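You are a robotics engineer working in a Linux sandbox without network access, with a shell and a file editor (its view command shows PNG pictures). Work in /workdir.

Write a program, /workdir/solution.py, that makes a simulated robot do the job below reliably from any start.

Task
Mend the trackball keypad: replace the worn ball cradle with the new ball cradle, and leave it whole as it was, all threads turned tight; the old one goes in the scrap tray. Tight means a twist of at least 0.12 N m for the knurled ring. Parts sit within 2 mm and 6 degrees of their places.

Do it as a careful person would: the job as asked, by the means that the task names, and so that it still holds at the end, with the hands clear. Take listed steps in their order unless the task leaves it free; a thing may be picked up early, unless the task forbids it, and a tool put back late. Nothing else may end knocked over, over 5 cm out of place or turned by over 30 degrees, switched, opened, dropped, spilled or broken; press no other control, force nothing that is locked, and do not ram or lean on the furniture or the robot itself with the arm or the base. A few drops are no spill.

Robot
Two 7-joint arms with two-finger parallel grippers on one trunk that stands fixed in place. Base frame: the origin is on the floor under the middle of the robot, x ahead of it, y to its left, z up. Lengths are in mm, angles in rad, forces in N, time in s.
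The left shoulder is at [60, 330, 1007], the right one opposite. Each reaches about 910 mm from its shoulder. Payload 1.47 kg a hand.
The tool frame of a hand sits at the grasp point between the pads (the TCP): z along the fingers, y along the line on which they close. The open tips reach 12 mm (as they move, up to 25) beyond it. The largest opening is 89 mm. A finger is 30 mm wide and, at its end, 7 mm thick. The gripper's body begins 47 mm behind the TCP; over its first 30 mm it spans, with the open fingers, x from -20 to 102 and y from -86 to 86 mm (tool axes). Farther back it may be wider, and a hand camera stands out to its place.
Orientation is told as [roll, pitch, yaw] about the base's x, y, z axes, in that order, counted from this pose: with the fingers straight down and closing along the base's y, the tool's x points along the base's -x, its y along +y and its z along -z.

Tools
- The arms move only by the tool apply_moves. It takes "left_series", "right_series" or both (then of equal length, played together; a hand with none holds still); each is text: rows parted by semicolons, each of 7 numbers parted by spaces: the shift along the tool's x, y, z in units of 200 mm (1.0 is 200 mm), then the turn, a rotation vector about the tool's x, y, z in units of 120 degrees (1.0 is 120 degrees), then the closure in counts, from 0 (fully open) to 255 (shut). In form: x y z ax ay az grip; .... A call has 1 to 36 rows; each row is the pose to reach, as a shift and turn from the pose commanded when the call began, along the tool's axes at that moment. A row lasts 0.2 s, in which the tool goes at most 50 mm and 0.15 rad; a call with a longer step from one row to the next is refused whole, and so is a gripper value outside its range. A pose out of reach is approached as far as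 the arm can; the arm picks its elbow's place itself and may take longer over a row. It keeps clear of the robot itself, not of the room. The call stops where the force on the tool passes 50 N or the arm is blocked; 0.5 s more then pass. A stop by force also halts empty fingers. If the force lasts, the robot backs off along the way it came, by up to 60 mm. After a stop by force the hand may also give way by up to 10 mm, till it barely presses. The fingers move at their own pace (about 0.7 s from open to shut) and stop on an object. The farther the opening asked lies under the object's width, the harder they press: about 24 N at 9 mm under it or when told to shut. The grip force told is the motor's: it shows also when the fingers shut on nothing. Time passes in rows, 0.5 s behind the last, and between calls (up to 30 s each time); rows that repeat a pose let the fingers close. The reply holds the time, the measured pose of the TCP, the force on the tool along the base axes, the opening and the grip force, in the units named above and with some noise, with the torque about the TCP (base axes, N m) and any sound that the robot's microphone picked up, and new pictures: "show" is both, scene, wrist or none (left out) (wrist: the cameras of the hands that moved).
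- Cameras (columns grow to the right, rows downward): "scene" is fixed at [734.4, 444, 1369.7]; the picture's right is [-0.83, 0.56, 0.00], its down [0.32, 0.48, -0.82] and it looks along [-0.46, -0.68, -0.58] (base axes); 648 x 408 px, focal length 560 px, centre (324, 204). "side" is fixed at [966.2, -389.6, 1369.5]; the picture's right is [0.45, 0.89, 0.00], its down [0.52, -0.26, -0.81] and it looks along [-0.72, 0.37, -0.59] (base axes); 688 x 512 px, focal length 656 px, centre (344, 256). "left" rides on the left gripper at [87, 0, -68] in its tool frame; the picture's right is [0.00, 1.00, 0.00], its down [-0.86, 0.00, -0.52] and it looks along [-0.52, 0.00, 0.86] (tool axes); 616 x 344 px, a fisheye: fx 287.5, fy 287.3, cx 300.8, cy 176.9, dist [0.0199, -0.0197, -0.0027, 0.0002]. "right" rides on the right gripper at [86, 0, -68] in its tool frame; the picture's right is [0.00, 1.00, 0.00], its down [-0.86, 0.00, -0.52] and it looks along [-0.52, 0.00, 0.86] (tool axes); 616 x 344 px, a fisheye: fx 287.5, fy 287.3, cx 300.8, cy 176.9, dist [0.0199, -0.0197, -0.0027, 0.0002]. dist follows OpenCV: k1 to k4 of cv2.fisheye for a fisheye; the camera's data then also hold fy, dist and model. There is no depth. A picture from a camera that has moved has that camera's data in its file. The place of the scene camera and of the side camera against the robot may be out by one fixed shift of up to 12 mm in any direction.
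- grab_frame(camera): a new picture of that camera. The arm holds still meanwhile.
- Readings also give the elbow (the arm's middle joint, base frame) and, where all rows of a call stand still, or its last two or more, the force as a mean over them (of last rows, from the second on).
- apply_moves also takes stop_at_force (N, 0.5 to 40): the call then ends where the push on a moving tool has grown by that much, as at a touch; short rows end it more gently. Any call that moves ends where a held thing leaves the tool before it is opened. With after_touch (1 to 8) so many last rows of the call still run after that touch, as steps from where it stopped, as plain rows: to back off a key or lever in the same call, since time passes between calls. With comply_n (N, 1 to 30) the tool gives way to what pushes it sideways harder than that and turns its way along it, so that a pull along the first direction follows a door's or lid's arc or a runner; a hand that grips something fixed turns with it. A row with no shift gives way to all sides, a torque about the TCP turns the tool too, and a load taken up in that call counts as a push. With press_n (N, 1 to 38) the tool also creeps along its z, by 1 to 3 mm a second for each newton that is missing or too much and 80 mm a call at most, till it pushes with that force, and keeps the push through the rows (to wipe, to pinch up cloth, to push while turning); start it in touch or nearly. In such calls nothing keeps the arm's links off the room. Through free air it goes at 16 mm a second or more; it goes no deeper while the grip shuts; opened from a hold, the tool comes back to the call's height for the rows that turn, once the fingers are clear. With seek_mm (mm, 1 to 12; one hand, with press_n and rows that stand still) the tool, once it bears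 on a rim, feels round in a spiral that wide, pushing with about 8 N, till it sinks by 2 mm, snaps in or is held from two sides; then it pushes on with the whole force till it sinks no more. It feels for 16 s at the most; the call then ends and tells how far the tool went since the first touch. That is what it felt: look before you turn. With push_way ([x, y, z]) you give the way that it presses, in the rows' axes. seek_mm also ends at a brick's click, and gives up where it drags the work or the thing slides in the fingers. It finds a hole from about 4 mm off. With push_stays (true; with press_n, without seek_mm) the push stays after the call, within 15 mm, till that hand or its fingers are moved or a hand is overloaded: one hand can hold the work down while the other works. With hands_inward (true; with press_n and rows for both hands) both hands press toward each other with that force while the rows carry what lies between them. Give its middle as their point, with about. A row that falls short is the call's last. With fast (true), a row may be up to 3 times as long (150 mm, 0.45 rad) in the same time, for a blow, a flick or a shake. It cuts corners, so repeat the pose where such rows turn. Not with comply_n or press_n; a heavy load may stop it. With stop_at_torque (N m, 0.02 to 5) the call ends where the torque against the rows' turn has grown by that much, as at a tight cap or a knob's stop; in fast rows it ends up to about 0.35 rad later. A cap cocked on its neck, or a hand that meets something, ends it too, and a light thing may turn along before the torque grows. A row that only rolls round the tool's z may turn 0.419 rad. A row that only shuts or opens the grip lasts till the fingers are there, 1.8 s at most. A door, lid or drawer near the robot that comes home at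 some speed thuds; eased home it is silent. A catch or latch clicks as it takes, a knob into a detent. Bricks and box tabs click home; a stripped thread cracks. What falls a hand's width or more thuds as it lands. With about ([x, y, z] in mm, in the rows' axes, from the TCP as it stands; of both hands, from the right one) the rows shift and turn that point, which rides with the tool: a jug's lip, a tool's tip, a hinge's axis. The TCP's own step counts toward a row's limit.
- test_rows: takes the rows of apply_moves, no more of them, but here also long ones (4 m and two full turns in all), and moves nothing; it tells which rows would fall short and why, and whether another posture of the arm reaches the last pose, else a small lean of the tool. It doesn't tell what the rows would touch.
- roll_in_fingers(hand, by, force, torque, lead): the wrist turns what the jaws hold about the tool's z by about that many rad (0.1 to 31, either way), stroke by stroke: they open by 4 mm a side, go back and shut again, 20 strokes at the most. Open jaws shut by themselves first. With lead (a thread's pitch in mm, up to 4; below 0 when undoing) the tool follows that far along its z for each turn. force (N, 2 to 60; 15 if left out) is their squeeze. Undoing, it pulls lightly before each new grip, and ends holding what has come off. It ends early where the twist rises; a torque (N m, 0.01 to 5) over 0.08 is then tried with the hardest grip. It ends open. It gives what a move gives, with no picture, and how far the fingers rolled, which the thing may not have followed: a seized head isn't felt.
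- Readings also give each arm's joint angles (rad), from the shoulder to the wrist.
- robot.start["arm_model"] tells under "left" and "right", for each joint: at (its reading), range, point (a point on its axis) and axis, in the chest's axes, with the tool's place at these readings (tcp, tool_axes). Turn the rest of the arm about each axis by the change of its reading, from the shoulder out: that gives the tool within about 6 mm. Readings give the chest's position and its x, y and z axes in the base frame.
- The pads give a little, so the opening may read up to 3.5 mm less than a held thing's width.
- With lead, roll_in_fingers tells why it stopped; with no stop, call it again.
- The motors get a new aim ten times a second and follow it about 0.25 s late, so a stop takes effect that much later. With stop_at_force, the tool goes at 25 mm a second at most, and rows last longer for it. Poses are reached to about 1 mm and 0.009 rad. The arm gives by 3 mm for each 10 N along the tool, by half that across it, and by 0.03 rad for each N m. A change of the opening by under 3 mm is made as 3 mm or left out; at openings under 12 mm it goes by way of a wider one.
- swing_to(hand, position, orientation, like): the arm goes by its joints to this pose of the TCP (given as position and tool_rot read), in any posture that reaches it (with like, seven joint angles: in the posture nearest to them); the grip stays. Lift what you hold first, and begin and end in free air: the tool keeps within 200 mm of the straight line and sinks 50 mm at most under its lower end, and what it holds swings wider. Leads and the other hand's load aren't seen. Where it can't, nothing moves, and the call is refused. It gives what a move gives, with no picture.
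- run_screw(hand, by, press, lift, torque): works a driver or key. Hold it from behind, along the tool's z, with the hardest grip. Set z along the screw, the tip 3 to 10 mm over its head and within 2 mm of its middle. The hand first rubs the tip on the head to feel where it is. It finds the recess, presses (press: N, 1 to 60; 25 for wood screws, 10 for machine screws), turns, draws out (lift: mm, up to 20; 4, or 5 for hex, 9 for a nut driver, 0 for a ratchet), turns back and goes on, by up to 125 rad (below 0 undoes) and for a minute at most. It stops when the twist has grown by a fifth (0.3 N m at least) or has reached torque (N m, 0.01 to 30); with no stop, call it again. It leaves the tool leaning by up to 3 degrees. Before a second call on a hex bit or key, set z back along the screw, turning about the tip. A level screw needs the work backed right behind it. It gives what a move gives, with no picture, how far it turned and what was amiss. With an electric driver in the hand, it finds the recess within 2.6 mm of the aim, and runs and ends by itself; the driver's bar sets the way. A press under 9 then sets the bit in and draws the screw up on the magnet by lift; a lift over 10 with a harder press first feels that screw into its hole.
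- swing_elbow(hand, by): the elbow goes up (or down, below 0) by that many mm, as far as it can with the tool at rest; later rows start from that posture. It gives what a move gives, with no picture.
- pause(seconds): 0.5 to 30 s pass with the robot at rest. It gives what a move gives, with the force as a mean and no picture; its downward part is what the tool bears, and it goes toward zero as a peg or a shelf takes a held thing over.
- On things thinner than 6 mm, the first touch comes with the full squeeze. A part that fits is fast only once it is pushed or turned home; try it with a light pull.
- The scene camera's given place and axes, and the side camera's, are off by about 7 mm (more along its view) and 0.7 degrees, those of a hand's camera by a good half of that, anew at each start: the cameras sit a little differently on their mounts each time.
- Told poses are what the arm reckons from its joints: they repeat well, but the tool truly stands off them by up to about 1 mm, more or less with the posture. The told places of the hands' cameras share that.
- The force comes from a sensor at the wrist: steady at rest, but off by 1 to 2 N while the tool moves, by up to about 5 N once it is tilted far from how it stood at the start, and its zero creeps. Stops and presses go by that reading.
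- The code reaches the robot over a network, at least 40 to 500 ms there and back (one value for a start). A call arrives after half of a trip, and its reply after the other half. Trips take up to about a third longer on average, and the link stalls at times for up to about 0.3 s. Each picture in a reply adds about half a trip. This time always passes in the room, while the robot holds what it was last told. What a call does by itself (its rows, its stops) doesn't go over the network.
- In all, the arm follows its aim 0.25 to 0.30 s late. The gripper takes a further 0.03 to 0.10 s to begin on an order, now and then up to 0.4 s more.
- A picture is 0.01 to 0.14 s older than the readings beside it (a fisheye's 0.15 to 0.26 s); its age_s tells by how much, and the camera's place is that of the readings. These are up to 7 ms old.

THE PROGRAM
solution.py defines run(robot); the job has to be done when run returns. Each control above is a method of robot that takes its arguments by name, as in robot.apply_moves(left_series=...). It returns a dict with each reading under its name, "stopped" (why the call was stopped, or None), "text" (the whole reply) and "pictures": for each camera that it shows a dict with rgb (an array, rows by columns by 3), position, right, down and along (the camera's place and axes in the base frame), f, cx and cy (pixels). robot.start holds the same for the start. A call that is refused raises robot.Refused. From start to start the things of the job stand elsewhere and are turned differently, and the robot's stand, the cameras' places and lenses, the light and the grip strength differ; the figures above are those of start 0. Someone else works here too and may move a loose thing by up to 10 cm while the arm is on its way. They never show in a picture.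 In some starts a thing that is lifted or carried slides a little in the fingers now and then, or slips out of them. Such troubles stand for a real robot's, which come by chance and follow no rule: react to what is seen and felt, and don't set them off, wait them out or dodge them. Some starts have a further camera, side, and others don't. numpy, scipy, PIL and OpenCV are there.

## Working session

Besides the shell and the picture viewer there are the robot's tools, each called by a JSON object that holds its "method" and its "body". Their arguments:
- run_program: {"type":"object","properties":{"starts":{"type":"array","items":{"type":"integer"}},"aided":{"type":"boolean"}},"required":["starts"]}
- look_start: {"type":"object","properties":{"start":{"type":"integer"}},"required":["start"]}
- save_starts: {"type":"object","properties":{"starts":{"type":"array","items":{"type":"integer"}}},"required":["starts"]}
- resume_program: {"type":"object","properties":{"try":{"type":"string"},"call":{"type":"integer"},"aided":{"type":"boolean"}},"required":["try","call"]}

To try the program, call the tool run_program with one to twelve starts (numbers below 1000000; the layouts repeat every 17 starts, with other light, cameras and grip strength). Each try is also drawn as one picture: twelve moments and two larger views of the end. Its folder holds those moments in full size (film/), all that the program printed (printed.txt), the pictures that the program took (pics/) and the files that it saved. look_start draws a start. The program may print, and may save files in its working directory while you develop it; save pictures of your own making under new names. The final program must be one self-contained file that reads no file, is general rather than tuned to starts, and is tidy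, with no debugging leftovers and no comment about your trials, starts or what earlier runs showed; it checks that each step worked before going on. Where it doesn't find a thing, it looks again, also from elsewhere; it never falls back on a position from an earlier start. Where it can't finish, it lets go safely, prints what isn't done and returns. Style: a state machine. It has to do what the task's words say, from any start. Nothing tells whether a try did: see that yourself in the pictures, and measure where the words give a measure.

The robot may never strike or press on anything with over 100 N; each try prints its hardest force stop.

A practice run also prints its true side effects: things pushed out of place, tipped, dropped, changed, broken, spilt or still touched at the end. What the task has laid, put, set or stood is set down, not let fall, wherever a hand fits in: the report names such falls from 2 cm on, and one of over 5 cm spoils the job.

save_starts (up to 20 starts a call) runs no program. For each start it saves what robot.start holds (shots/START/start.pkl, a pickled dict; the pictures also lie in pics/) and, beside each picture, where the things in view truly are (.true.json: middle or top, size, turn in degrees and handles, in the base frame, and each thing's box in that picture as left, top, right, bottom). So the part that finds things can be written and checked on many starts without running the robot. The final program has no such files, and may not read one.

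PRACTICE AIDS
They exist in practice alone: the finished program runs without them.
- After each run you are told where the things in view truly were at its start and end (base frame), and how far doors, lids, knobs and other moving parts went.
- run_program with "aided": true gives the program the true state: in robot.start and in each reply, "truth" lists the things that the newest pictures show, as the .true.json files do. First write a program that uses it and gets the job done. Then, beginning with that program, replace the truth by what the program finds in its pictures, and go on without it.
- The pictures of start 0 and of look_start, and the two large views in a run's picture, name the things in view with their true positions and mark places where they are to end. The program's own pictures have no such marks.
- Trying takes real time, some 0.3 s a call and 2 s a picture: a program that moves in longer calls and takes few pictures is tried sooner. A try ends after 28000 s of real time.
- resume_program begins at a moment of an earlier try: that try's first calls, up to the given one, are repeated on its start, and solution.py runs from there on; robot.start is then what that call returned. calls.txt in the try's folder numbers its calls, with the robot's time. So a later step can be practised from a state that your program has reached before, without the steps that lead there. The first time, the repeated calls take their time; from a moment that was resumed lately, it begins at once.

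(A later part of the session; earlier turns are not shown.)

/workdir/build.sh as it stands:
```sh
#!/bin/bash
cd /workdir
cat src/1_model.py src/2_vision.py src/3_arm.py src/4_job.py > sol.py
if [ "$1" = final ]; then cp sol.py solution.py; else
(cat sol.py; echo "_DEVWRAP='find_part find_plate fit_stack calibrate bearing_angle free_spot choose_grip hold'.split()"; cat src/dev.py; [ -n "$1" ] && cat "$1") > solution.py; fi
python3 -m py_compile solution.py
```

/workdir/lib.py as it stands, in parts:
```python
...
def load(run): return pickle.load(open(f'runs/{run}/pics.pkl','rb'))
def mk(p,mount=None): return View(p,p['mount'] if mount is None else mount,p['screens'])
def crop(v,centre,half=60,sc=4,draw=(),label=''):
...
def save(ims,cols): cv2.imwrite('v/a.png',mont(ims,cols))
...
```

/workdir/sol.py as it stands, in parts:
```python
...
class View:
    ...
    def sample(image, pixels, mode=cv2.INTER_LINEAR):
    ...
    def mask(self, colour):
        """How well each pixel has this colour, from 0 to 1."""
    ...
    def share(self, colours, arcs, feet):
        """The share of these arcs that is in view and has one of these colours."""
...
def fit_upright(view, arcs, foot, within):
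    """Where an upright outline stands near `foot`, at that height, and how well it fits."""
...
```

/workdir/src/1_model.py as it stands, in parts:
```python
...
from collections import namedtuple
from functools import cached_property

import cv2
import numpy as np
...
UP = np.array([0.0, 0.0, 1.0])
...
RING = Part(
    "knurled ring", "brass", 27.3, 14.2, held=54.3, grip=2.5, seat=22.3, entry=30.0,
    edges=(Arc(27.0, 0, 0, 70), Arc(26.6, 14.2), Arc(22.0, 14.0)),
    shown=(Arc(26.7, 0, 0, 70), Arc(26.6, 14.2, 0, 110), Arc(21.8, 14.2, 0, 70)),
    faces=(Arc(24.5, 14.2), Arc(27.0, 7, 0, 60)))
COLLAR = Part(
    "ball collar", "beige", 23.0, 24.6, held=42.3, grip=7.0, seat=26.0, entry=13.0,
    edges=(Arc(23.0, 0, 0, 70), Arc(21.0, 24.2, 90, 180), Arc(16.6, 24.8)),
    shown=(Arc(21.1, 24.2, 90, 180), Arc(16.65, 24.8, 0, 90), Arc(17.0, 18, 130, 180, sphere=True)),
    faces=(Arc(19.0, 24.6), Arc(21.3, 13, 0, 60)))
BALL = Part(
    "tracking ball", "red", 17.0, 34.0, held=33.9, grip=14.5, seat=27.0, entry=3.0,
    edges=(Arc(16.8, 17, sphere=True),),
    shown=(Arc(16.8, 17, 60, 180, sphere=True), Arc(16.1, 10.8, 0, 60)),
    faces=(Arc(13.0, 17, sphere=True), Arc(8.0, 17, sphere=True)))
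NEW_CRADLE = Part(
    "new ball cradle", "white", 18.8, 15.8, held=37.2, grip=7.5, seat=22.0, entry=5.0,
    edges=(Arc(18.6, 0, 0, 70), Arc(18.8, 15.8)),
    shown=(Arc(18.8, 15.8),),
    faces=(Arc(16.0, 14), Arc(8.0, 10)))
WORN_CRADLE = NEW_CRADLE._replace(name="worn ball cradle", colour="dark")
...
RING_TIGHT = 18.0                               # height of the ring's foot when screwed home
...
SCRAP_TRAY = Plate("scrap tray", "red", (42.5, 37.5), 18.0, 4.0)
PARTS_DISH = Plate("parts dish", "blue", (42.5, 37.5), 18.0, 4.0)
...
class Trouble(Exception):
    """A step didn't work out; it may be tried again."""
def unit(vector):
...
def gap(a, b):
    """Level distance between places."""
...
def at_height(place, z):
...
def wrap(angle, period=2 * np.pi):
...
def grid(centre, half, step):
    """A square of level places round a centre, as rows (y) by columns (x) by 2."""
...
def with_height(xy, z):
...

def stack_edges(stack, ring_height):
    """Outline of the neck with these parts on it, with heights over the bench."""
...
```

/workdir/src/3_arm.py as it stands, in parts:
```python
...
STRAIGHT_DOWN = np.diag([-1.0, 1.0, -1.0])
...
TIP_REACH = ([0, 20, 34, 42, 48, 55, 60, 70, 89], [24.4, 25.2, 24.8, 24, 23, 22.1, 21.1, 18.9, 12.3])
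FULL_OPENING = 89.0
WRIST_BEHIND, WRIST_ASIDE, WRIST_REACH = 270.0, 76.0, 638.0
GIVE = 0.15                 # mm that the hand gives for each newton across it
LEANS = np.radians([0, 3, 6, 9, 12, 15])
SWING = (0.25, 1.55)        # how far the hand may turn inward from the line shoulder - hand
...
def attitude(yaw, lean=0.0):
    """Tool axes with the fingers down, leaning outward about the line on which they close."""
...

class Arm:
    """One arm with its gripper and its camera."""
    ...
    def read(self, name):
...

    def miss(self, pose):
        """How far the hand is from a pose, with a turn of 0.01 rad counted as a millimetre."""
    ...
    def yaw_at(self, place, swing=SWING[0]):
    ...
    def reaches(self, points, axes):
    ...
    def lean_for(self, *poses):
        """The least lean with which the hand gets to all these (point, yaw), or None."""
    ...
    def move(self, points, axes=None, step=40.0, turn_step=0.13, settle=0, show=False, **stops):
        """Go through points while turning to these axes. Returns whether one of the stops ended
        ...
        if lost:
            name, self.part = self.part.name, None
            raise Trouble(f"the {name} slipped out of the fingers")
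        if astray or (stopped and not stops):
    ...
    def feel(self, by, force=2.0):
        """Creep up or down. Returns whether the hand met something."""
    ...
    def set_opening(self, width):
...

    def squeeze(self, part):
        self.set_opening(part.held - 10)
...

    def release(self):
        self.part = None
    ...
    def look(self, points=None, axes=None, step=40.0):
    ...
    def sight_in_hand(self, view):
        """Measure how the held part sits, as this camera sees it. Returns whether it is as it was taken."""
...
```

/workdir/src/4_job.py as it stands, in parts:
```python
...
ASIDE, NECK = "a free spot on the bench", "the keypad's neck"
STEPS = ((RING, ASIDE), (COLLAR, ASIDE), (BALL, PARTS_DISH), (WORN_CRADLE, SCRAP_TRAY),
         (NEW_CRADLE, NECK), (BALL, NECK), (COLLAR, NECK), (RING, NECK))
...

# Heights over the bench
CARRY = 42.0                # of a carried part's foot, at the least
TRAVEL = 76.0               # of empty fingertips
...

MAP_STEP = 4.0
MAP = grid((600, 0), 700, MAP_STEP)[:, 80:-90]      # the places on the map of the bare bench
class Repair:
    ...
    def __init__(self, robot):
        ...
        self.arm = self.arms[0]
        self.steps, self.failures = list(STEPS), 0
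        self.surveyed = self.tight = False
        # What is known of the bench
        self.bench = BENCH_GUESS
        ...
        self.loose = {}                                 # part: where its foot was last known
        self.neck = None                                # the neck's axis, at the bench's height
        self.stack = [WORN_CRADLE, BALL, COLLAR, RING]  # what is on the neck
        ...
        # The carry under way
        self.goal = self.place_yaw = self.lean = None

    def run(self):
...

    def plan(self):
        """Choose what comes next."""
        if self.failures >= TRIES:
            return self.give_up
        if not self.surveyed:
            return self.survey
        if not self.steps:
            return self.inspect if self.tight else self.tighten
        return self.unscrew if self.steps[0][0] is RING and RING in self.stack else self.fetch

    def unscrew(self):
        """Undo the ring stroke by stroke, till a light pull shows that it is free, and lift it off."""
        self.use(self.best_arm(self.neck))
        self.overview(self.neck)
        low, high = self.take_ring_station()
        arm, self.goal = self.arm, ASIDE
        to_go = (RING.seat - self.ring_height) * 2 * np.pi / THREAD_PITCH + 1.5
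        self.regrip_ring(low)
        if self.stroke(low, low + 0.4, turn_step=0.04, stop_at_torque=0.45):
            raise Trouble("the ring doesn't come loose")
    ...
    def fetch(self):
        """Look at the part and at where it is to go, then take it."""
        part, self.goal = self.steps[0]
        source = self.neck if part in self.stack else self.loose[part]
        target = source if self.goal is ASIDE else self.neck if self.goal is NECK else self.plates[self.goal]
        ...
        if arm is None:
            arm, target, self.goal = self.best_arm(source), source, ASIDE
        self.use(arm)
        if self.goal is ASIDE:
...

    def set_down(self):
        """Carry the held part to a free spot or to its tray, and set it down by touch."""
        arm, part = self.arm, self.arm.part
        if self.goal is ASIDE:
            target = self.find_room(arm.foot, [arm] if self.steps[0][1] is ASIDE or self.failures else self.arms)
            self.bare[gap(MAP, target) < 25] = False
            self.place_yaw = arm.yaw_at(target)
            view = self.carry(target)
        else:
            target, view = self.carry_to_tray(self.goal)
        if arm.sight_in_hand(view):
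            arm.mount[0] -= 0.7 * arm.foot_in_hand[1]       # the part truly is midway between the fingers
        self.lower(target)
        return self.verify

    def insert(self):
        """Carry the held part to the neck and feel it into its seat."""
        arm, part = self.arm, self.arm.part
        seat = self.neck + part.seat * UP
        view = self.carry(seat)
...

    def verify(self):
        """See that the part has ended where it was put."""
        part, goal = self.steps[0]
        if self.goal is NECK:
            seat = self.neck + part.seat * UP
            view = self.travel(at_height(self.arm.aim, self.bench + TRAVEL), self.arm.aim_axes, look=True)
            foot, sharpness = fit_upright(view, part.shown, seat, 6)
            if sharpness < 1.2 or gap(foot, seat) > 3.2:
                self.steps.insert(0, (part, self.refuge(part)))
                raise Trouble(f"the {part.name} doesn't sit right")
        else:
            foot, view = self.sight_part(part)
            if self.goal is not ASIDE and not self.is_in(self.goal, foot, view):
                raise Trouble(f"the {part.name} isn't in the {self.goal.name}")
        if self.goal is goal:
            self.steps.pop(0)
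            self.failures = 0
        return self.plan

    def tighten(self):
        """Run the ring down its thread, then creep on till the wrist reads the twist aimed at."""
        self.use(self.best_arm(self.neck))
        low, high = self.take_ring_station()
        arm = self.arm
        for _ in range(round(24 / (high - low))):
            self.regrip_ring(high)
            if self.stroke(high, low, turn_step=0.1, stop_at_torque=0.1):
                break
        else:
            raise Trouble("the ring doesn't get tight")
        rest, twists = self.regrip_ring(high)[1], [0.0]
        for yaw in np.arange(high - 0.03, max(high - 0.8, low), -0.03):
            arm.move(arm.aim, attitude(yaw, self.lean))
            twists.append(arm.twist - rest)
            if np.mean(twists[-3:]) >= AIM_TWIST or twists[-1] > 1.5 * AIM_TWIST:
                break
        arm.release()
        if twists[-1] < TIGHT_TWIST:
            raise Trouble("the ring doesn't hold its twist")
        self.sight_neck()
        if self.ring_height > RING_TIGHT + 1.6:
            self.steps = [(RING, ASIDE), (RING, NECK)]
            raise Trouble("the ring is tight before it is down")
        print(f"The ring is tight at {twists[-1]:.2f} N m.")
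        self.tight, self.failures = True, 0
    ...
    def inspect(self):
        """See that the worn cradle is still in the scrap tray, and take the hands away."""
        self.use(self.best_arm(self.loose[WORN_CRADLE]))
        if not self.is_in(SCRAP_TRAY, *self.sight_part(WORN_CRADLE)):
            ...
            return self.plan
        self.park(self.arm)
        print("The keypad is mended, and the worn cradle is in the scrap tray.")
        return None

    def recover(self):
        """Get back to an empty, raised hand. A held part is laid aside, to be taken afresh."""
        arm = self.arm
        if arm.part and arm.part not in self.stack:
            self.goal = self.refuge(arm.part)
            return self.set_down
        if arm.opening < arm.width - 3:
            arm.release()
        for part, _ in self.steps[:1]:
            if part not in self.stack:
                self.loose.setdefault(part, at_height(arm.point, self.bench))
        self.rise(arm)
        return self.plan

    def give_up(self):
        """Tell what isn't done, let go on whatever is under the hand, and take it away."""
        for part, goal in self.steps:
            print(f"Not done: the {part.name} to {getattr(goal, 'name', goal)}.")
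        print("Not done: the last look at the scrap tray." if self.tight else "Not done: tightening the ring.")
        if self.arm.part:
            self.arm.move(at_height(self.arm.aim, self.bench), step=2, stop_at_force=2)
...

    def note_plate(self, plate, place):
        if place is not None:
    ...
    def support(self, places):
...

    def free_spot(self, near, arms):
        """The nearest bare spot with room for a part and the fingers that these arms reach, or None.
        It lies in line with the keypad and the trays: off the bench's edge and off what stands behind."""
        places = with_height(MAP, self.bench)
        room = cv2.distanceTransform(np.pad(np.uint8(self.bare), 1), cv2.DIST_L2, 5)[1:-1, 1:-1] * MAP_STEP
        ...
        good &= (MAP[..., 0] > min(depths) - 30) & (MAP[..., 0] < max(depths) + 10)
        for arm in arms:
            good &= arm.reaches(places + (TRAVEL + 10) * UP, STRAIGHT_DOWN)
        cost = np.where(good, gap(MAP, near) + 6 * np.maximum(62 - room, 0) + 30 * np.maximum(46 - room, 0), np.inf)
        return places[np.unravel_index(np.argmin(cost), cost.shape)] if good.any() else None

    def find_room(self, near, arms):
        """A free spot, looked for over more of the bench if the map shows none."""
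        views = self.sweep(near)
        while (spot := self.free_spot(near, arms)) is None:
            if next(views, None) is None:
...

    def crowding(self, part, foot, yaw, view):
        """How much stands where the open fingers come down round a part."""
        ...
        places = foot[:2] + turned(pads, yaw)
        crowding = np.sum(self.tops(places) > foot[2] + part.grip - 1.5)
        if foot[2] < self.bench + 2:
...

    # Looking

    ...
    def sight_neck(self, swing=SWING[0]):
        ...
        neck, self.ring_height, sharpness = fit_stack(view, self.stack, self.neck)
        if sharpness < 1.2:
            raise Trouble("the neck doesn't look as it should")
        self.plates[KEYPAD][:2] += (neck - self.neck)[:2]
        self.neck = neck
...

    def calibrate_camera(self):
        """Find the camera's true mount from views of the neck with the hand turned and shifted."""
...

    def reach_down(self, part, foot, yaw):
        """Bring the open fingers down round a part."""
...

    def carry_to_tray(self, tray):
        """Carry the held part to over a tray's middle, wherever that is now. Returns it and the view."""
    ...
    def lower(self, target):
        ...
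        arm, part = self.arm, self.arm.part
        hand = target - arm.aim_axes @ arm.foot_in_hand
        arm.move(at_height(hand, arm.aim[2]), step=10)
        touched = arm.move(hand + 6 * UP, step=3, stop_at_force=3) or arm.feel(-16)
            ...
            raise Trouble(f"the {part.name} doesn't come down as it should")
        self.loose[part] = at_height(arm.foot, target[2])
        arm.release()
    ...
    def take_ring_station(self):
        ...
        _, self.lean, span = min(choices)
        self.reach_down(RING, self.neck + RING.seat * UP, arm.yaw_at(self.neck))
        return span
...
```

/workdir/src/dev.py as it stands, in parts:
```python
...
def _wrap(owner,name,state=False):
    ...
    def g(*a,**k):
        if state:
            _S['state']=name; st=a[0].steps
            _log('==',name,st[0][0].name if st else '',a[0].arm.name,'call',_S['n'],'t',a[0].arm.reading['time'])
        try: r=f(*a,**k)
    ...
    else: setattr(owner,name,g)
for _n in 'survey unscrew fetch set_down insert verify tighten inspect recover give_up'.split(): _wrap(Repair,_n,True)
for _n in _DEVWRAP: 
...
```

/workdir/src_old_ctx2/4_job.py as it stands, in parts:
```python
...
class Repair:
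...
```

View /workdir/v/a.png

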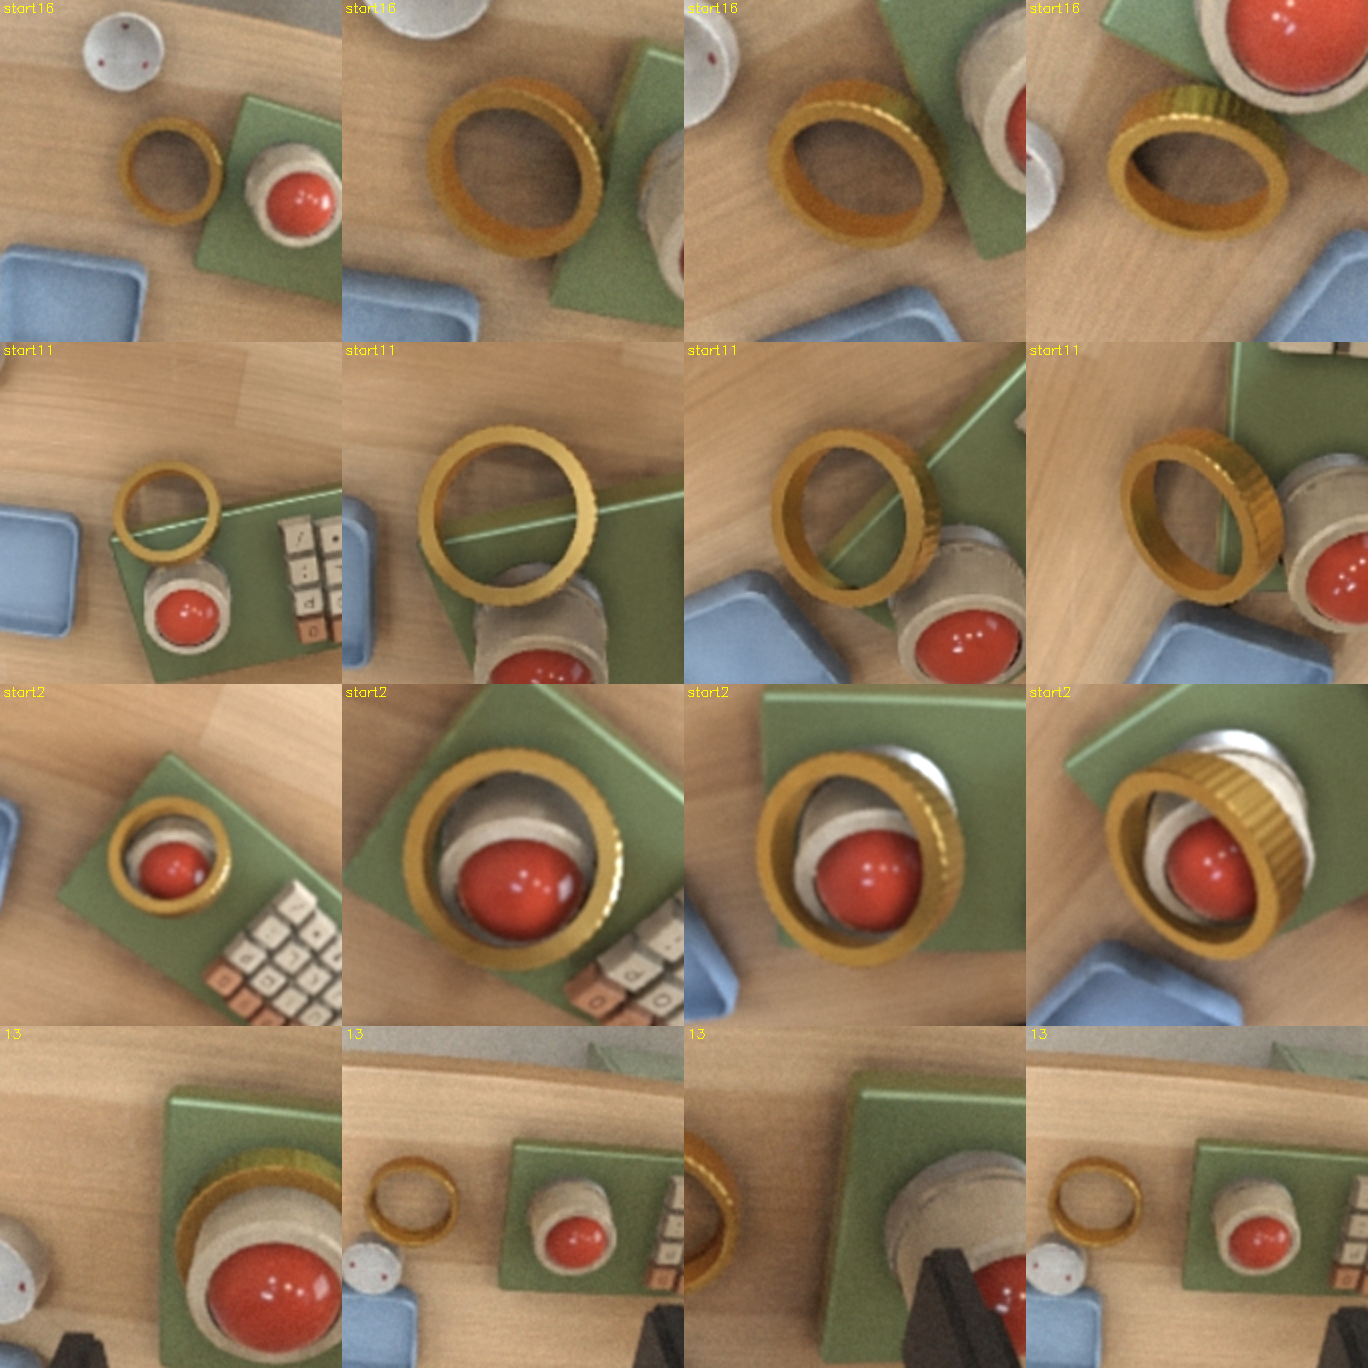

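```bash
cd /workdir && cp -r src src_ctx3
python3 - <<'P'
import re
def sub(s,old,new):
    assert s.count(old)==1,(s.count(old),old)
    return s.replace(old,new)
def between(s,a,b,new):
    i=s.index(a); j=s.index(b,i); return s[:i]+new+s[j:]

# ---------------- arm
s=open('src/3_arm.py').read()
s=sub(s,'''    def miss(self, pose):''','''    def hang(self, axes):
        """From the hand, so turned, to the lowest level of the held part and the fingers, under the part."""
        axis = axes @ self.axis_in_hand
        middle = axes @ self.foot_in_hand + axis * self.part.height / 2
        return at_height(middle, min(middle[2] - half_extent(self.part, axis), -PAD * abs(axes[2, 0])))

    def miss(self, pose):''')
s=between(s,'    def squeeze(self, part):','    def release(self):','''    def squeeze(self, part, leeway=2.5):
        self.set_opening(part.held - 10)
        if not -2.5 < self.width - part.held < leeway:
            raise Trouble(f"the fingers didn't find the {part.name}")

    def hold(self, part, foot, axis=UP):
        """Note that the shut fingers hold this part, which they have centred between them."""
        self.part, self.axis_in_hand = part, unit(axis @ self.axes * [1, 0, 1])
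        middle = (foot + axis * part.height / 2 - self.point) @ self.axes * [1, 0, 1]
        self.foot_in_hand = middle - self.axis_in_hand * part.height / 2

''')
s=sub(s,"FULL_OPENING = 89.0\n","FULL_OPENING = 89.0\nPAD = 15.0                  # half a finger's width\n")
open('src/3_arm.py','w').write(s)

# ---------------- model
s=open('src/1_model.py').read()
s=sub(s,'''def stack_edges(''','''def half_extent(part, axis):
    """How far a part reaches below its middle when its axis points this way."""
    if part is BALL:
        return part.radius
    return part.radius * np.hypot(*axis[:2]) + part.height / 2 * abs(axis[2])


def stack_edges(''')
open('src/1_model.py','w').write(s)

# ---------------- job
s=open('src/4_job.py').read()
s=between(s,'STEPS = (','# Heights over the bench','''MENDED = (NEW_CRADLE, BALL, COLLAR, RING)
TRIES = 12                  # for each step

''')
s=sub(s,'''MAP_STEP = 4.0''','''# Leans of the hand as it takes and as it sets down a part that is to be turned onto its next face
TURN_OVER = np.radians([25, -62])

MAP_STEP = 4.0''')
s=between(s,'        self.steps, self.failures = list','        # What is known of the bench','''        self.surveyed = self.scrapped = self.tight = False
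        self.failures, self.fewest_left = 0, np.inf
''')
s=sub(s,'''        self.neck = None     ''','''        self.strays = {}                                # part: round where it has got away
        self.neck = None     ''')
s=sub(s,'''        self.goal = self.place_yaw = self.lean = None
''','''        self.part = self.goal = self.place_yaw = self.lean = None
        self.hand_over = False                          # whether it's set aside for the other arm
        self.bad_yaws = []                              # at which the fingers didn't get at a stray
''')
s=between(s,'    def plan(self):','    def unscrew(self):','''    def plan(self):
        """Choose what comes next."""
        steps = self.steps_left()
        if len(steps) < self.fewest_left and not self.strays:
            self.failures, self.fewest_left = 0, len(steps)
        if self.failures >= TRIES:
            return self.give_up
        if not self.surveyed:
            return self.survey
        self.hand_over = False
        if self.strays:
            self.part = list(self.strays)[-1]
            return self.rescue
        if not steps:
            return self.inspect if self.tight else self.tighten
        self.part, self.goal = steps[0]
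        return self.unscrew if self.part is RING and RING in self.stack else self.fetch

''')
s=sub(s,"        arm, self.goal = self.arm, ASIDE\n","        arm, self.part, self.goal = self.arm, RING, ASIDE\n")
s=sub(s,"        part, self.goal = self.steps[0]\n","        part = self.part\n")
s=sub(s,"            arm, target, self.goal = self.best_arm(source), source, ASIDE\n","            arm, target, self.goal, self.hand_over = self.best_arm(source), source, ASIDE, True\n")
s=between(s,'    def set_down(self):','    def insert(self):','''    def set_down(self):
        """Carry the held part to a free spot or to its tray, and set it down by touch."""
        arm, part = self.arm, self.arm.part
        if self.goal is ASIDE:
            target = self.find_room(arm.foot, self.arms if self.hand_over else [arm], self.lean < 0)
            self.bare[gap(MAP, target) < 25] = False
            self.place_yaw = arm.side * np.pi / 2 if part in self.strays else arm.yaw_at(target)
            view = self.carry(target)
        else:
            target, view = self.carry_to_tray(self.goal)
        if part not in self.strays and arm.sight_in_hand(view):
            arm.mount[0] -= 0.7 * arm.foot_in_hand[1]       # the part truly is midway between the fingers
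        self.lower(target)
        if part in self.strays:
            self.doubt(part, target)
            return self.plan
        return self.verify

''')
s=between(s,'    def verify(self):','    def tighten(self):','''    def verify(self):
        """See that the part has ended where it was put."""
        part = self.part
        if self.goal is NECK:
            seat = self.neck + part.seat * UP
            view = self.travel(at_height(self.arm.aim, self.bench + TRAVEL), self.arm.aim_axes, look=True)
            foot, sharpness = fit_upright(view, part.shown, seat, 6)
            if sharpness < 1.2 or gap(foot, seat) > 3.2:
                self.doubt(part, seat)
                raise Trouble(f"the {part.name} doesn't sit right")
        else:
            foot, view = self.sight_part(part)
            if self.goal is not ASIDE and not self.is_in(self.goal, foot, view):
                raise Trouble(f"the {part.name} isn't in the {self.goal.name}")
            self.scrapped |= self.goal is SCRAP_TRAY
        return self.plan

    def rescue(self):
        """Find out how a stray part lies. Unless it sits or stands well, take it up to put it right."""
        part = self.part
        middle, axis, view = self.examine(part)
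        foot, tilt = middle - axis * part.height / 2, np.degrees(np.arccos(axis[2]))
        if tilt < 7 and self.is_seated(part, foot):
            self.stack.append(part)
        elif tilt < 7 and self.stands_free(part, foot, view):
            self.loose[part] = at_height(foot, self.support(foot[None])[0])
        else:
            self.failures += 1
            arm, point, yaw, self.lean = self.choose_rescue(part, middle, axis, view)
            self.switch_to(arm)
            self.bad_yaws.append(yaw)
            self.reach_down(part, point, yaw)
            arm.squeeze(part, leeway=8)
            arm.hold(part, foot, axis)
            self.lift_off(25)
            self.goal, self.hand_over, self.bad_yaws = self.refuge(part), arm is not self.arms[0], []
            self.place_yaw = arm.yaw_at(self.plates[PARTS_DISH])
            self.lean = TURN_OVER[1] if tilt > 48 and not self.hand_over else min(self.lean, LEANS[-1])
            return self.set_down
        del self.strays[part]
        return self.plan

''')
s=sub(s,'''            self.steps = [(RING, ASIDE), (RING, NECK)]
            raise Trouble("the ring is tight before it is down")
''','''            print("The ring is tight before it is down, so it comes off again.")
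            self.failures += 1
            return self.unscrew
''')
s=between(s,'        self.use(self.best_arm(self.loose[WORN_CRADLE]))','        self.park(self.arm)\n        print("The keypad','''        self.part = WORN_CRADLE
        self.use(self.best_arm(self.loose[WORN_CRADLE]))
        if not self.is_in(SCRAP_TRAY, *self.sight_part(WORN_CRADLE)):
            self.scrapped = False
            raise Trouble("the worn cradle has left the scrap tray")
''')
s=between(s,'    def recover(self):','            print(f"Not done: the {part.name}','''    def recover(self):
        """Get back to an empty, raised hand. A held part is laid aside, to be taken afresh."""
        arm, part = self.arm, self.part
        if arm.part and arm.part not in self.stack:
            self.goal, self.hand_over = self.refuge(part), False
            self.lean = max(self.lean, 0)
            return self.set_down
        if arm.opening < arm.width - 3:
            arm.release()
        if part and part not in self.stack and (part not in self.loose or self.failures % 3 == 0):
            self.doubt(part, self.loose.get(part, self.strays.get(part, arm.point)))
        self.rise(arm)
        if self.failures % 4 == 0:
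            self.park(arm)
        return self.plan

    def give_up(self):
        """Tell what isn't done, let go on whatever is under the hand, and take it away."""
        for part, goal in self.steps_left():
''')
s=sub(s,'''    def note_plate(self, plate, place):''','''    def steps_left(self):
        """The carries that are still to do, as (part, goal)."""
        kept = len(self.stack) if NEW_CRADLE in self.stack else 0
        steps = [(part, self.refuge(part)) for part in self.stack[kept:][::-1] if part is not WORN_CRADLE]
        steps += [] if self.scrapped else [(WORN_CRADLE, SCRAP_TRAY)]
        return steps + [(part, NECK) for part in MENDED[kept:]]

    def doubt(self, part, place):
        """Forget how a part lies: it is to be looked for round this place."""
        if part in self.stack:
            self.stack.remove(part)
        self.loose.pop(part, None)
        self.strays[part] = at_height(place, self.bench)

    def note_plate(self, plate, place):''')
s=sub(s,'''    def free_spot(self, near, arms):
        """The nearest bare spot with room for a part and the fingers that these arms reach, or None.
        It lies in line with the keypad and the trays: off the bench's edge and off what stands behind."""
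''','''    def is_seated(self, part, foot):
        """Whether an upright part with its foot here sits on the stack as the next one should."""
        level = MENDED.index(part) if part in MENDED else 0
        lowest = RING_TIGHT if part is RING else part.seat
        return (level == len(self.stack) and gap(foot, self.neck) < 2.5
                and lowest - 2 < foot[2] - self.bench < part.seat + 2)

    def stands_free(self, part, foot, view):
        """Whether an upright part with its foot here can wait there, and be taken in the plain way."""
        if part is BALL and not self.is_in(PARTS_DISH, foot, view):
            return False
        rest = self.support(foot[None])[0]
        yaws = self.arm.yaw_at(foot, np.linspace(*SWING, 6))
        return (abs(foot[2] - rest) < 3 and rest < self.bench + 5
                and min(self.crowding(part, at_height(foot, rest), yaw, view) for yaw in yaws) < 0.5)

    def free_spot(self, near, arms, leaning):
        """The nearest bare spot with room for a part and the fingers that these arms reach, or None.
        It lies in line with the keypad and the trays: off the bench's edge and off what stands behind.
        For a hand that leans far over to its own side, it lies on that side of the neck."""
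''')
s=sub(s,'''        for arm in arms:
            good &= arm.reaches(places + (TRAVEL + 10) * UP, STRAIGHT_DOWN)
''','''        for arm in arms:
            good &= arm.reaches(places + (TRAVEL + 10) * UP, STRAIGHT_DOWN)
            good &= (arm.side * (MAP[..., 1] - self.neck[1]) > 0) | (not leaning)
''')
s=sub(s,"def find_room(self, near, arms):","def find_room(self, near, arms, leaning=False):")
s=sub(s,"self.free_spot(near, arms))","self.free_spot(near, arms, leaning))")
s=sub(s,'''    def crowding(self, part, foot, yaw, view):''','''    def choose_rescue(self, part, middle, axis, view):
        """Arm, point, yaw and lean for a grip across a part's level diameter, however the part lies."""
        choices = []
        for arm, swing, along in product(self.arms, np.arange(SWING[0], 2.3, 0.1), (0, -8, 8)):
            yaw = arm.yaw_at(middle, swing)
            least = arm.lean_for((at_height(middle, self.bench + TRAVEL), yaw))
            for lean in [] if least is None else [least] + [TURN_OVER[0]] * int(axis[2] < -0.7):
                axes = attitude(yaw, lean)
                point = middle + along * unit(at_height(axes[:, 0], 0)) + (part.grip - part.height / 2) * UP
                hand = hand_underside(part) @ axes.T
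                point[2] += max(np.max(self.tops(point + hand) + 2 - (point + hand)[:, 2]), 0)
                shallow = max(point[2] - middle[2] - 0.25 * part.height * abs(axis[2]) + 4, 0)
                cost = (12 * (axis @ axes[:, 1]) ** 2 + 0.06 * shallow ** 2 + 0.03 * abs(along) + 0.2 * swing
                        + 0.3 * self.clutter(middle + hand[hand[:, 2] < 12], view) + (arm is not self.arms[0])
                        + (-2 if lean == TURN_OVER[0] else 3 * lean)
                        + sum(2 * np.exp(-(wrap(yaw - bad, np.pi) / 0.3) ** 2) for bad in self.bad_yaws))
                choices.append((cost, arm, point, yaw, lean))
        if not choices:
            raise Trouble(f"the {part.name} lies out of reach")
        return min(choices, key=lambda choice: choice[0])[1:]

    def clutter(self, places, view):
        """At how many of these places something unknown is seen on the bench."""
        pixels = view.pixels(with_height(places[:, :2], self.bench)[None])
        return np.sum(view.sample((1 - view.mask("wood")) * view.clear, pixels) * (self.tops(places) <= self.bench))

    def crowding(self, part, foot, yaw, view):''')
s=between(s,'        crowding = np.sum(self.tops(places) > foot[2]','    # Looking','''        return np.sum(self.tops(places) > foot[2] + part.grip - 1.5) + 0.2 * self.clutter(places, view)

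''')
s=sub(s,'''        if sharpness < 1.2:
            raise Trouble("the neck doesn't look as it should")
''','''        ball_gone = BALL in self.stack and view.share([BALL.colour], BALL.faces[1:], neck + BALL.seat * UP)[0] < 0.3
        if sharpness < 1.2 or ball_gone:
            if self.stack and self.failures and not self.arm.part:
                self.doubt(self.stack[-1], self.neck)
            raise Trouble("the neck doesn't look as it should")
''')
s=sub(s,'''    def calibrate_camera(self):''','''    def examine(self, part):
        """The middle and the axis of a stray part, from views all round it, and one of these."""
        raise Trouble(f"the {part.name} isn't to be seen")

    def calibrate_camera(self):''')
s=between(s,'    def reach_down(self, part, foot, yaw):','    def carry_to_tray','''    def reach_down(self, part, point, yaw):
        """Bring the open fingers down round a part, till the hand is at this point."""
        arm = self.arm
        arm.opening = part.held + 13
        self.travel(at_height(point, max(self.tops(point[None])[0] + 10, arm.aim[2])), attitude(yaw, self.lean))
        if arm.move(point, step=4, stop_at_force=3):
            raise Trouble(f"the fingers met something beside the {part.name}")

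    def grasp(self, part, foot, yaw):
        self.reach_down(part, self.grip_point(part, foot), yaw)
        self.arm.squeeze(part)
        self.arm.hold(part, foot)
        self.lift_off(part.entry + 2 if part in self.stack else 5)

    def lift_off(self, by):
        """Draw the held part straight up out of its place, and leave it there if it sticks."""
        arm, part = self.arm, self.arm.part
        if part in self.stack:
            self.stack.remove(part)
        self.loose.pop(part, None)
        if arm.move(arm.aim + by * UP, step=2, stop_at_force=7):
            arm.release()
            raise Trouble(f"the {part.name} sticks")

    def carry_height(self, place):
        """A height for the carried part's foot at which it and the fingers clear all that is known."""
        reach = self.arm.part.radius + 32
        places = grid(place, reach, 4)
        return max(self.bench + CARRY, self.tops(places[gap(places, place) < reach]).max() + 6)

    def carry(self, target):
        """Carry the held part low over the bench to above a target. Returns the view from there."""
        arm, axes = self.arm, attitude(self.place_yaw, self.lean)
        hang = at_height(arm.hang(axes), min(arm.hang(axes)[2], arm.hang(arm.aim_axes)[2]))
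        start = arm.aim + hang
        arm.move(arm.aim + max(self.carry_height(start) - start[2], 0) * UP, step=5)
        line = np.linspace(start, target, int(gap(start, target) / 10) + 2)
        return arm.look([at_height(place, self.carry_height(place)) - hang for place in line], axes, step=12)

''')
s=between(s,'        hand = target - arm.aim_axes @ arm.foot_in_hand\n        arm.move(at_height(hand, arm.aim[2]), step=10)','        self.loose[part] = at_height(arm.foot','''        hand = target - arm.hang(arm.aim_axes)
        arm.move(at_height(hand, arm.aim[2]), step=10)
        touched = arm.move(hand + 6 * UP, step=3, stop_at_force=3) or arm.feel(-16)
        if not touched or arm.point[2] > hand[2] + 11:
            raise Trouble(f"the {part.name} doesn't come down as it should")
''')
s=sub(s,"self.reach_down(RING, self.neck + RING.seat * UP, arm.yaw_at(self.neck))","self.reach_down(RING, self.grip_point(RING, self.neck + RING.seat * UP), arm.yaw_at(self.neck))")
open('src/4_job.py','w').write(s)

s=open('src/3_arm.py').read()
s=sub(s,'''class Arm:''','''def hand_underside(part):
    """Points, in the tool's axes, of the fingers as they close on a part and of the gripper's body."""
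    fingers = [(x, side * (part.radius + y), z) for x in np.linspace(-PAD - 1, PAD + 1, 5) for side in (-1, 1)
               for y, z in ((1, 1), (8, 1), (15, 1), (26, -18))]
    return np.array(fingers + list(product((-22, 40, 104), range(-90, 91, 15), [-66])))


class Arm:''')
open('src/3_arm.py','w').write(s)
s=open('src/1_model.py').read()
s=sub(s,"from functools import cached_property\n","from functools import cached_property\nfrom itertools import product\n")
open('src/1_model.py','w').write(s)
s=open('src/dev.py').read()
s=sub(s,"st=a[0].steps\n","st=a[0].part\n")
s=sub(s,"st[0][0].name if st else ''","st.name if st else ''")
s=sub(s,"'survey unscrew fetch","'survey rescue unscrew fetch")
open('src/dev.py','w').write(s)
s=open('build.sh').read()
s=sub(s,"choose_grip hold","choose_grip choose_rescue find_stray hold")
open('build.sh','w').write(s)
P
cat > ex/flip.py <<'P'

# dev: turn parts over with poses known by construction, and take views of every pose
def _views(job,c):
    job.arm.opening=85
    return [job.close_up(c,h,sw) for h in (125,85) for sw in (0.25,0.95,1.65)][-1]
_plan=Repair.plan; _todo=[RING,COLLAR,NEW_CRADLE]; _ax={}
def _plan2(self):
    if len(self.stack)>2 or self.arm.part: return _plan(self)
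    if not _todo: self.park(self.arm); return None
    part=self.part=_todo[0]
    if part in self.loose and part not in _ax: self.doubt(part,self.loose[part]); _ax[part]=0
    self.hand_over=False; self.failures=0
    return self.rescue
Repair.plan=_plan2
def _examine(self,part):
    n=part.name.replace('new ','')
    self.overview(self.strays[part])
    v=_views(self,np.array(_T[n][0]) if _ax[part] else self.strays[part]); c,yaw,tilt=_T[n]; k=_ax[part]; _ax[part]+=1
    print(part.name,'pass',k,_T[n],self.arm.read('joint angles').round(2))
    if k==2 or (k and abs(tilt-90)>20): _todo.pop(0); del self.strays[part]; self.loose[part]=at_height(c,self.bench); raise Trouble('next')
    return np.array(c),(np.array([0,0,-1.]) if k==0 else np.array([0,1.,0])),v
Repair.examine=_examine
_rec=Repair.recover
def _rec2(self):
    if self.arm.part: return _rec(self)
    self.rise(self.arm); return self.plan
Repair.recover=_rec2
P
./build.sh ex/flip.py
```

```text
(no output)
```

{"method": "run_program", "body": {"starts": [2], "aided": true}}

```text
start 2: the program ran to its end; ended at 504 s after 204 calls; force stops 0; side effects: none; picture: runs/019_start2/film.png
truly, at the start (base frame, mm): trackball keypad middle [515.0, 32.0, 814.0], turned -107.0 degrees; ball cradle middle [415.0, -167.0, 808.0], turned 87.0 degrees; tracking ball middle [486.0, -22.0, 844.0], turned -107.0 degrees; ball collar middle [486.0, -22.0, 838.0], turned -107.0 degrees; knurled ring middle [486.0, -22.0, 825.0], turned -107.0 degrees; scrap tray inside top [435.0, 205.0, 804.0], turned -90.0 degrees; scrap tray middle [435.0, 205.0, 809.0], turned -90.0 degrees; electric screwdriver middle [495.0, 307.0, 808.0], turned -10.0 degrees; switch opener lever middle [701.0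, 10.0, 1016.0], turned to 60.0 degrees (shut 60.0, open 0.0); parts dish middle [530.0, -145.0, 809.0], turned -90.0 degrees; dummy spring middle [435.0, -345.0, 814.0], turned -90.0 degrees; contact leaf middle [535.0, -381.0, 819.0], turned -90.0 degrees; water jug middle [500.0, 490.0, 884.0], turned 90.0 degrees; giant switch housing middle [435.0, -425.0, 812.0], turned -87.0 degrees; keyboard switch middle [670.0, -209.0, 812.0], turned -84.0 degrees
truly, at the end (base frame, mm): trackball keypad middle [515.0, 32.0, 814.0], turned -107.0 degrees; ball cradle middle [406.0, -178.0, 808.0], turned -21.0 degrees; tracking ball middle [486.0, -21.0, 844.0], turned -107.0 degrees; ball collar middle [506.0, -316.0, 812.0], turned 135.0 degrees; knurled ring middle [392.0, -13.0, 807.0], turned 98.0 degrees; worn ball cradle middle [486.0, -21.0, 830.0], turned -107.0 degrees; scrap tray inside top [435.0, 205.0, 804.0], turned -90.0 degrees; water jug middle [500.0, 490.0, 884.0], turned 90.0 degrees; giant switch housing middle [435.0, -425.0, 812.0], turned -87.0 degrees; dummy spring middle [435.0, -345.0, 814.0], turned -90.0 degrees; lamp plinth middle [490.0, -540.0, 810.0], turned -90.0 degrees; light module middle [535.0, -431.0, 819.0], turned -90.0 degrees; contact leaf middle [535.0, -381.0, 819.0], turned -90.0 degrees; electric screwdriver middle [495.0, 307.0, 808.0], turned -10.0 degrees; slotted holder middle [535.0, -405.0, 806.0], turned -90.0 degrees; scrap tray middle [435.0, 205.0, 809.0], turned -90.0 degrees
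truly, parts that move: switch opener lever turns from 60 (shut) to 0 (open) degrees: 60 at the start, 60 to 60 on the way, 60 at the end
knurled ring pass 0 ([407.0, 48.0, 807.0], 100.0, 0) [ 0.37  0.23  0.49  1.96 -0.13  0.98 -1.4 ]
rescue: the fingers met something beside the knurled ring
knurled ring pass 1 ([392.0, -13.0, 807.0], 98.0, 0) [ 0.36  0.04  0.4   2.18 -0.02  0.93 -1.48]
rescue: next
ball collar pass 0 ([407.0, -89.0, 812.0], -107.0, 0) [ 0.35 -0.08  0.25  2.31  0.03  0.91 -1.52]
ball collar pass 1 ([433.0, -251.0, 822.0], 175.0, 95) [ 0.19 -0.22  0.02  2.45  0.01  0.91 -1.5 ]
ball collar pass 2 ([506.0, -316.0, 812.0], 135.0, 180) [ 0.09 -0.01 -0.05  2.23  0.    0.92 -1.49]
rescue: next
new ball cradle pass 0 ([415.0, -167.0, 808.0], 87.0, 0) [ 0.34 -0.2   0.08  2.43  0.02  0.91 -1.51]
new ball cradle pass 1 ([408.0, -245.0, 819.0], 1.0, 90) [ 0.29 -0.3  -0.05  2.53 -0.02  0.92 -1.48]
new ball cradle pass 2 ([406.0, -178.0, 808.0], -21.0, 180) [ 0.39 -0.23  0.02  2.46  0.01  0.91 -1.5 ]
rescue: next
```

```bash
cd /workdir && grep -n -m1 -B14 -A3 'TROUBLE the fingers met' runs/019_start2/log.txt | sed 's/^[0-9]*[-:] *//; s/, /,/g; s/J \[[^]]*\]//' | cut -c1-170; grep -A22 'choose_rescue ball collar' runs/019_start2/log.txt | grep -v TRUE | head -18 | sed 's/^ *//; s/, /,/g' | cut -c1-200
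```

```text
# 102 r [407.8,48.6,948.7] [0.002,-0.002,-0.124] F [-0.4,0.3,0.4] Tz -0.01 w 84.8   
pic 22
# 103 r [407.8,48.5,948.2] [0.002,0.0,-0.819] F [-0.2,0.5,0.4] Tz -0.01 w 84.8   
pic 23
# 104 r [407.8,49.0,908.7] [0.002,0.0,0.583] F [0.0,0.6,0.4] Tz 0.0 w 84.8   
pic 24
# 105 r [408.0,48.8,908.8] [0.002,0.002,-0.124] F [0.0,0.6,0.6] Tz 0.0 w 84.8   
pic 25
# 106 r [407.9,49.0,908.7] [0.0,0.002,-0.821] F [0.0,0.5,0.3] Tz -0.01 w 84.8   
pic 26
choose_rescue knurled ring [407.0,48.0,807.0] [0.0,0.0,-1.0] -> (. [407.0,48.0,809.95] -0.02 0.44)
# 107 r [396.3,47.9,906.5] [0.0,-0.438,-0.023] F [0.1,0.3,0.5] Tz -0.03 w 66.9   
TRUE knurled ring [392.0,-13.0,807.0] 98.0 0
# 108 r [396.6,49.0,837.8] [-0.002,-0.437,-0.025] F [-0.3,0.3,0.7] Tz -0.05 w 66.9  stopped in row 19: F 
!! TROUBLE the fingers met something beside the knurled ring call 108
# 109 r [397.0,47.8,896.9] [0.0,-0.437,-0.025] F [-0.1,0.4,0.3] Tz -0.04 w 66.9   
== rescue knurled ring right call 109 t 250.7
# 110 r [337.5,48.7,1034.0] [0.0,0.0,0.691] F [0.1,0.1,0.1] Tz -0.01 w 66.9   
choose_rescue ball collar [407.0,-89.0,812.0] [0.0,0.0,-1.0] -> (. [407.0,-89.0,809.95] -0.84 0.44)
# 124 r [400.7,-81.1,906.0] [0.002,-0.433,-0.843] F [-0.3,0.1,0.3] Tz 0.0 w 54.9 J [0.43,-0.05,0.4,2.31,-0.5,0.98,-1.17]  
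# 125 r [399.8,-81.9,830.2] [0.0,-0.433,-0.843] F [0.0,0.1,0.5] Tz -0.01 w 54.9 J [0.42,0.11,0.38,2.37,-0.67,0.83,-0.99]  
# 126 r [401.0,-81.5,831.0] [0.002,-0.433,-0.843] F [0.0,0.3,1.0] Tz -0.01 w 42.3 J [0.42,0.12,0.38,2.37,-0.67,0.83,-0.99]  
hold ball collar [407.0,-89.0,824.3] [0.0,0.0,-1.0] -> None
# 127 r [400.4,-81.8,856.4] [0.002,-0.433,-0.843] F [0.1,0.0,-0.1] Tz -0.02 w 42.3 J [0.42,0.05,0.39,2.36,-0.6,0.87,-1.06]  
== set_down ball collar right call 127 t 299.5
free_spot [406.8,-88.95,849.7] (.) True -> [440.0,-248.0,800.28]
# 128 r [400.4,-81.8,886.6] [0.002,-0.433,-0.843] F [0.0,0.0,0.1] Tz -0.02 w 42.3 J [0.42,-0.02,0.4,2.34,-0.54,0.94,-1.13]  
# 129 r [440.3,-266.4,876.5] [0.005,1.08,-1.569] F [0.3,0.7,0.2] Tz 0.04 w 42.3 J [0.09,0.19,-0.46,2.36,1.06,1.42,-2.6]  
pic 41
# 130 r [440.3,-266.3,876.6] [0.005,1.08,-1.569] F [0.1,0.6,0.3] Tz 0.01 w 42.3 J [0.09,0.19,-0.46,2.36,1.06,1.42,-2.6]  
# 131 r [439.7,-266.4,840.6] [0.007,1.08,-1.569] F [0.3,0.5,0.4] Tz 0.03 w 42.3 J [0.08,0.3,-0.44,2.35,1.11,1.4,-2.69]  
# 132 r [439.6,-266.4,834.8] [0.007,1.08,-1.569] F [0.2,0.6,1.0] Tz 0.0 w 42.3 J [0.08,0.31,-0.44,2.35,1.12,1.4,-2.7] stopped in row 11: F 
# 133 r [439.6,-266.4,834.8] [0.005,1.08,-1.569] F [0.1,0.7,0.6] Tz 0.02 w 52.9 J [0.08,0.31,-0.44,2.35,1.12,1.4,-2.7]  
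== rescue ball collar right call 133 t 314.4
--
choose_rescue ball collar [433.0,-251.0,822.0] [0.0,1.0,0.0] -> (. [433.0,-251.0,816.7] -1.54 0.00)
```

View /workdir/runs/019_start2/film.png

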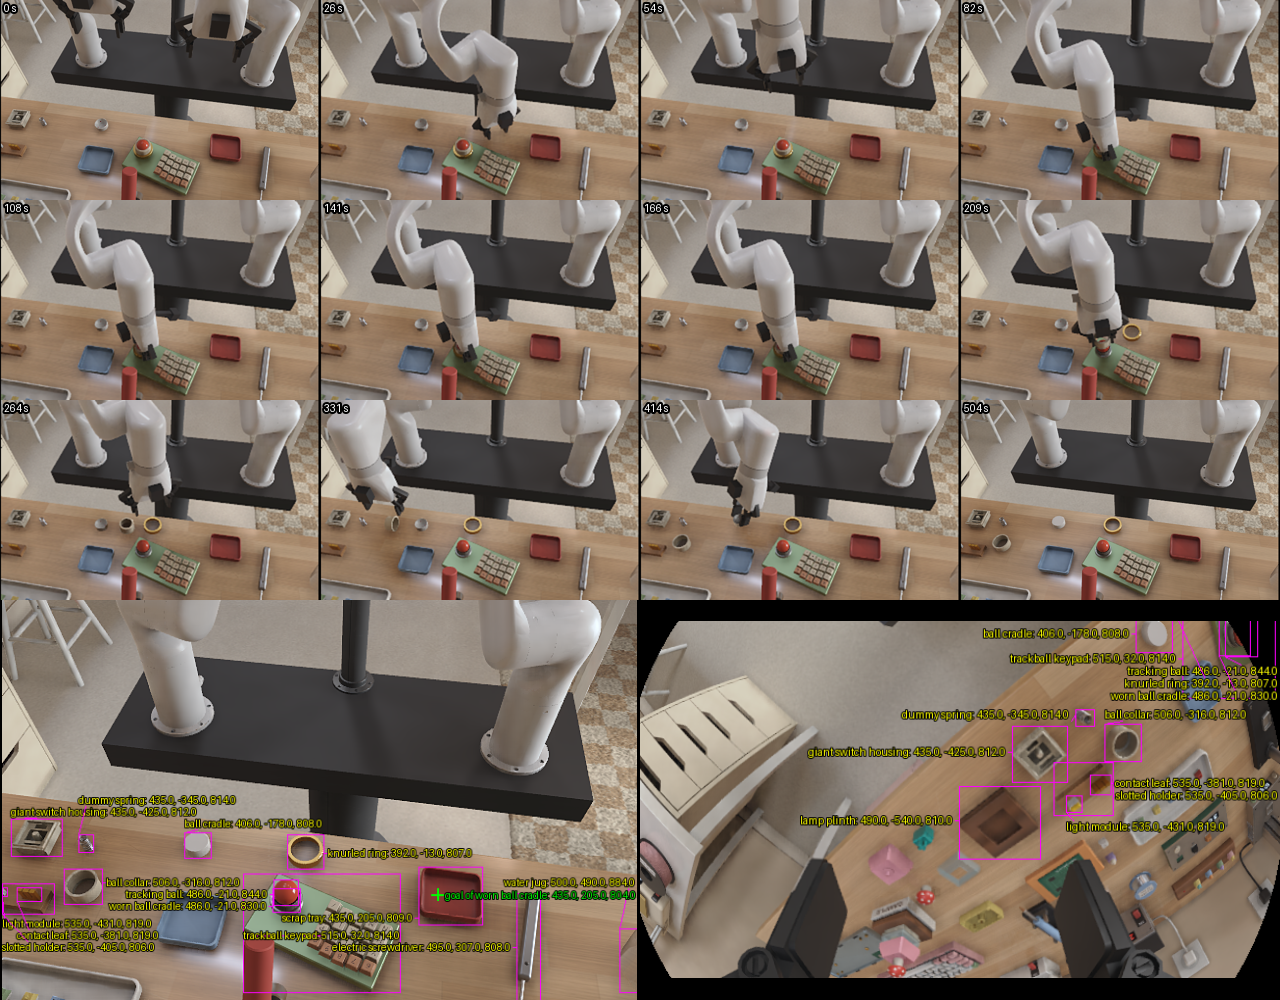

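```bash
cd /workdir && cat > t24.py <<'P'
from lib import *
P=load('019_start2'); ims=[]; seen={}
for i,p in enumerate(P):
    for n in ('ball collar','ball cradle'):
        t=p['truth'].get(n)
        if t and t[2]>20 and not p['part'] and gap(t[0],p['point'])<6 and p['point'][2]<900:
            seen.setdefault((n,t[2]),[]).append(i); 
            if len(seen[(n,t[2])])!=2: ims.append(crop(mk(p),t[0],55,3,label=i))
print(seen)
P=load('018_start13')
c=[i for i,p in enumerate(P) if i>12 and p['point'][2]<900]
print([(i,P[i]['point'].round().tolist(),P[i]['truth']['knurled ring']) for i in c[:6]])
for i in c[2:4]: ims.append(crop(mk(P[i]),P[i]['truth']['knurled ring'][0],82,2,label=i))
save(ims,5)
P
python3 t24.py
```

```text
{('ball collar', 95): [46, 47, 48], ('ball collar', 180): [54, 55, 56], ('ball cradle', 90): [69, 70, 71], ('ball cradle', 180): [77, 78, 79]}
[(13, [571.0, -119.0, 876.0], ([570.0, -120.0, 825.0], -89.0, 0)), (15, [564.0, -177.0, 850.0], ([569.0, -119.0, 873.0], 107.0, 0)), (17, [579.0, -206.0, 851.0], ([569.0, -119.0, 873.0], 107.0, 0)), (19, [579.0, -207.0, 850.0], ([569.0, -119.0, 873.0], 107.0, 0)), (21, [578.0, -207.0, 850.0], ([569.0, -119.0, 873.0], 107.0, 0)), (24, [579.0, -206.0, 850.0], ([569.0, -119.0, 873.0], 107.0, 0))]
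```

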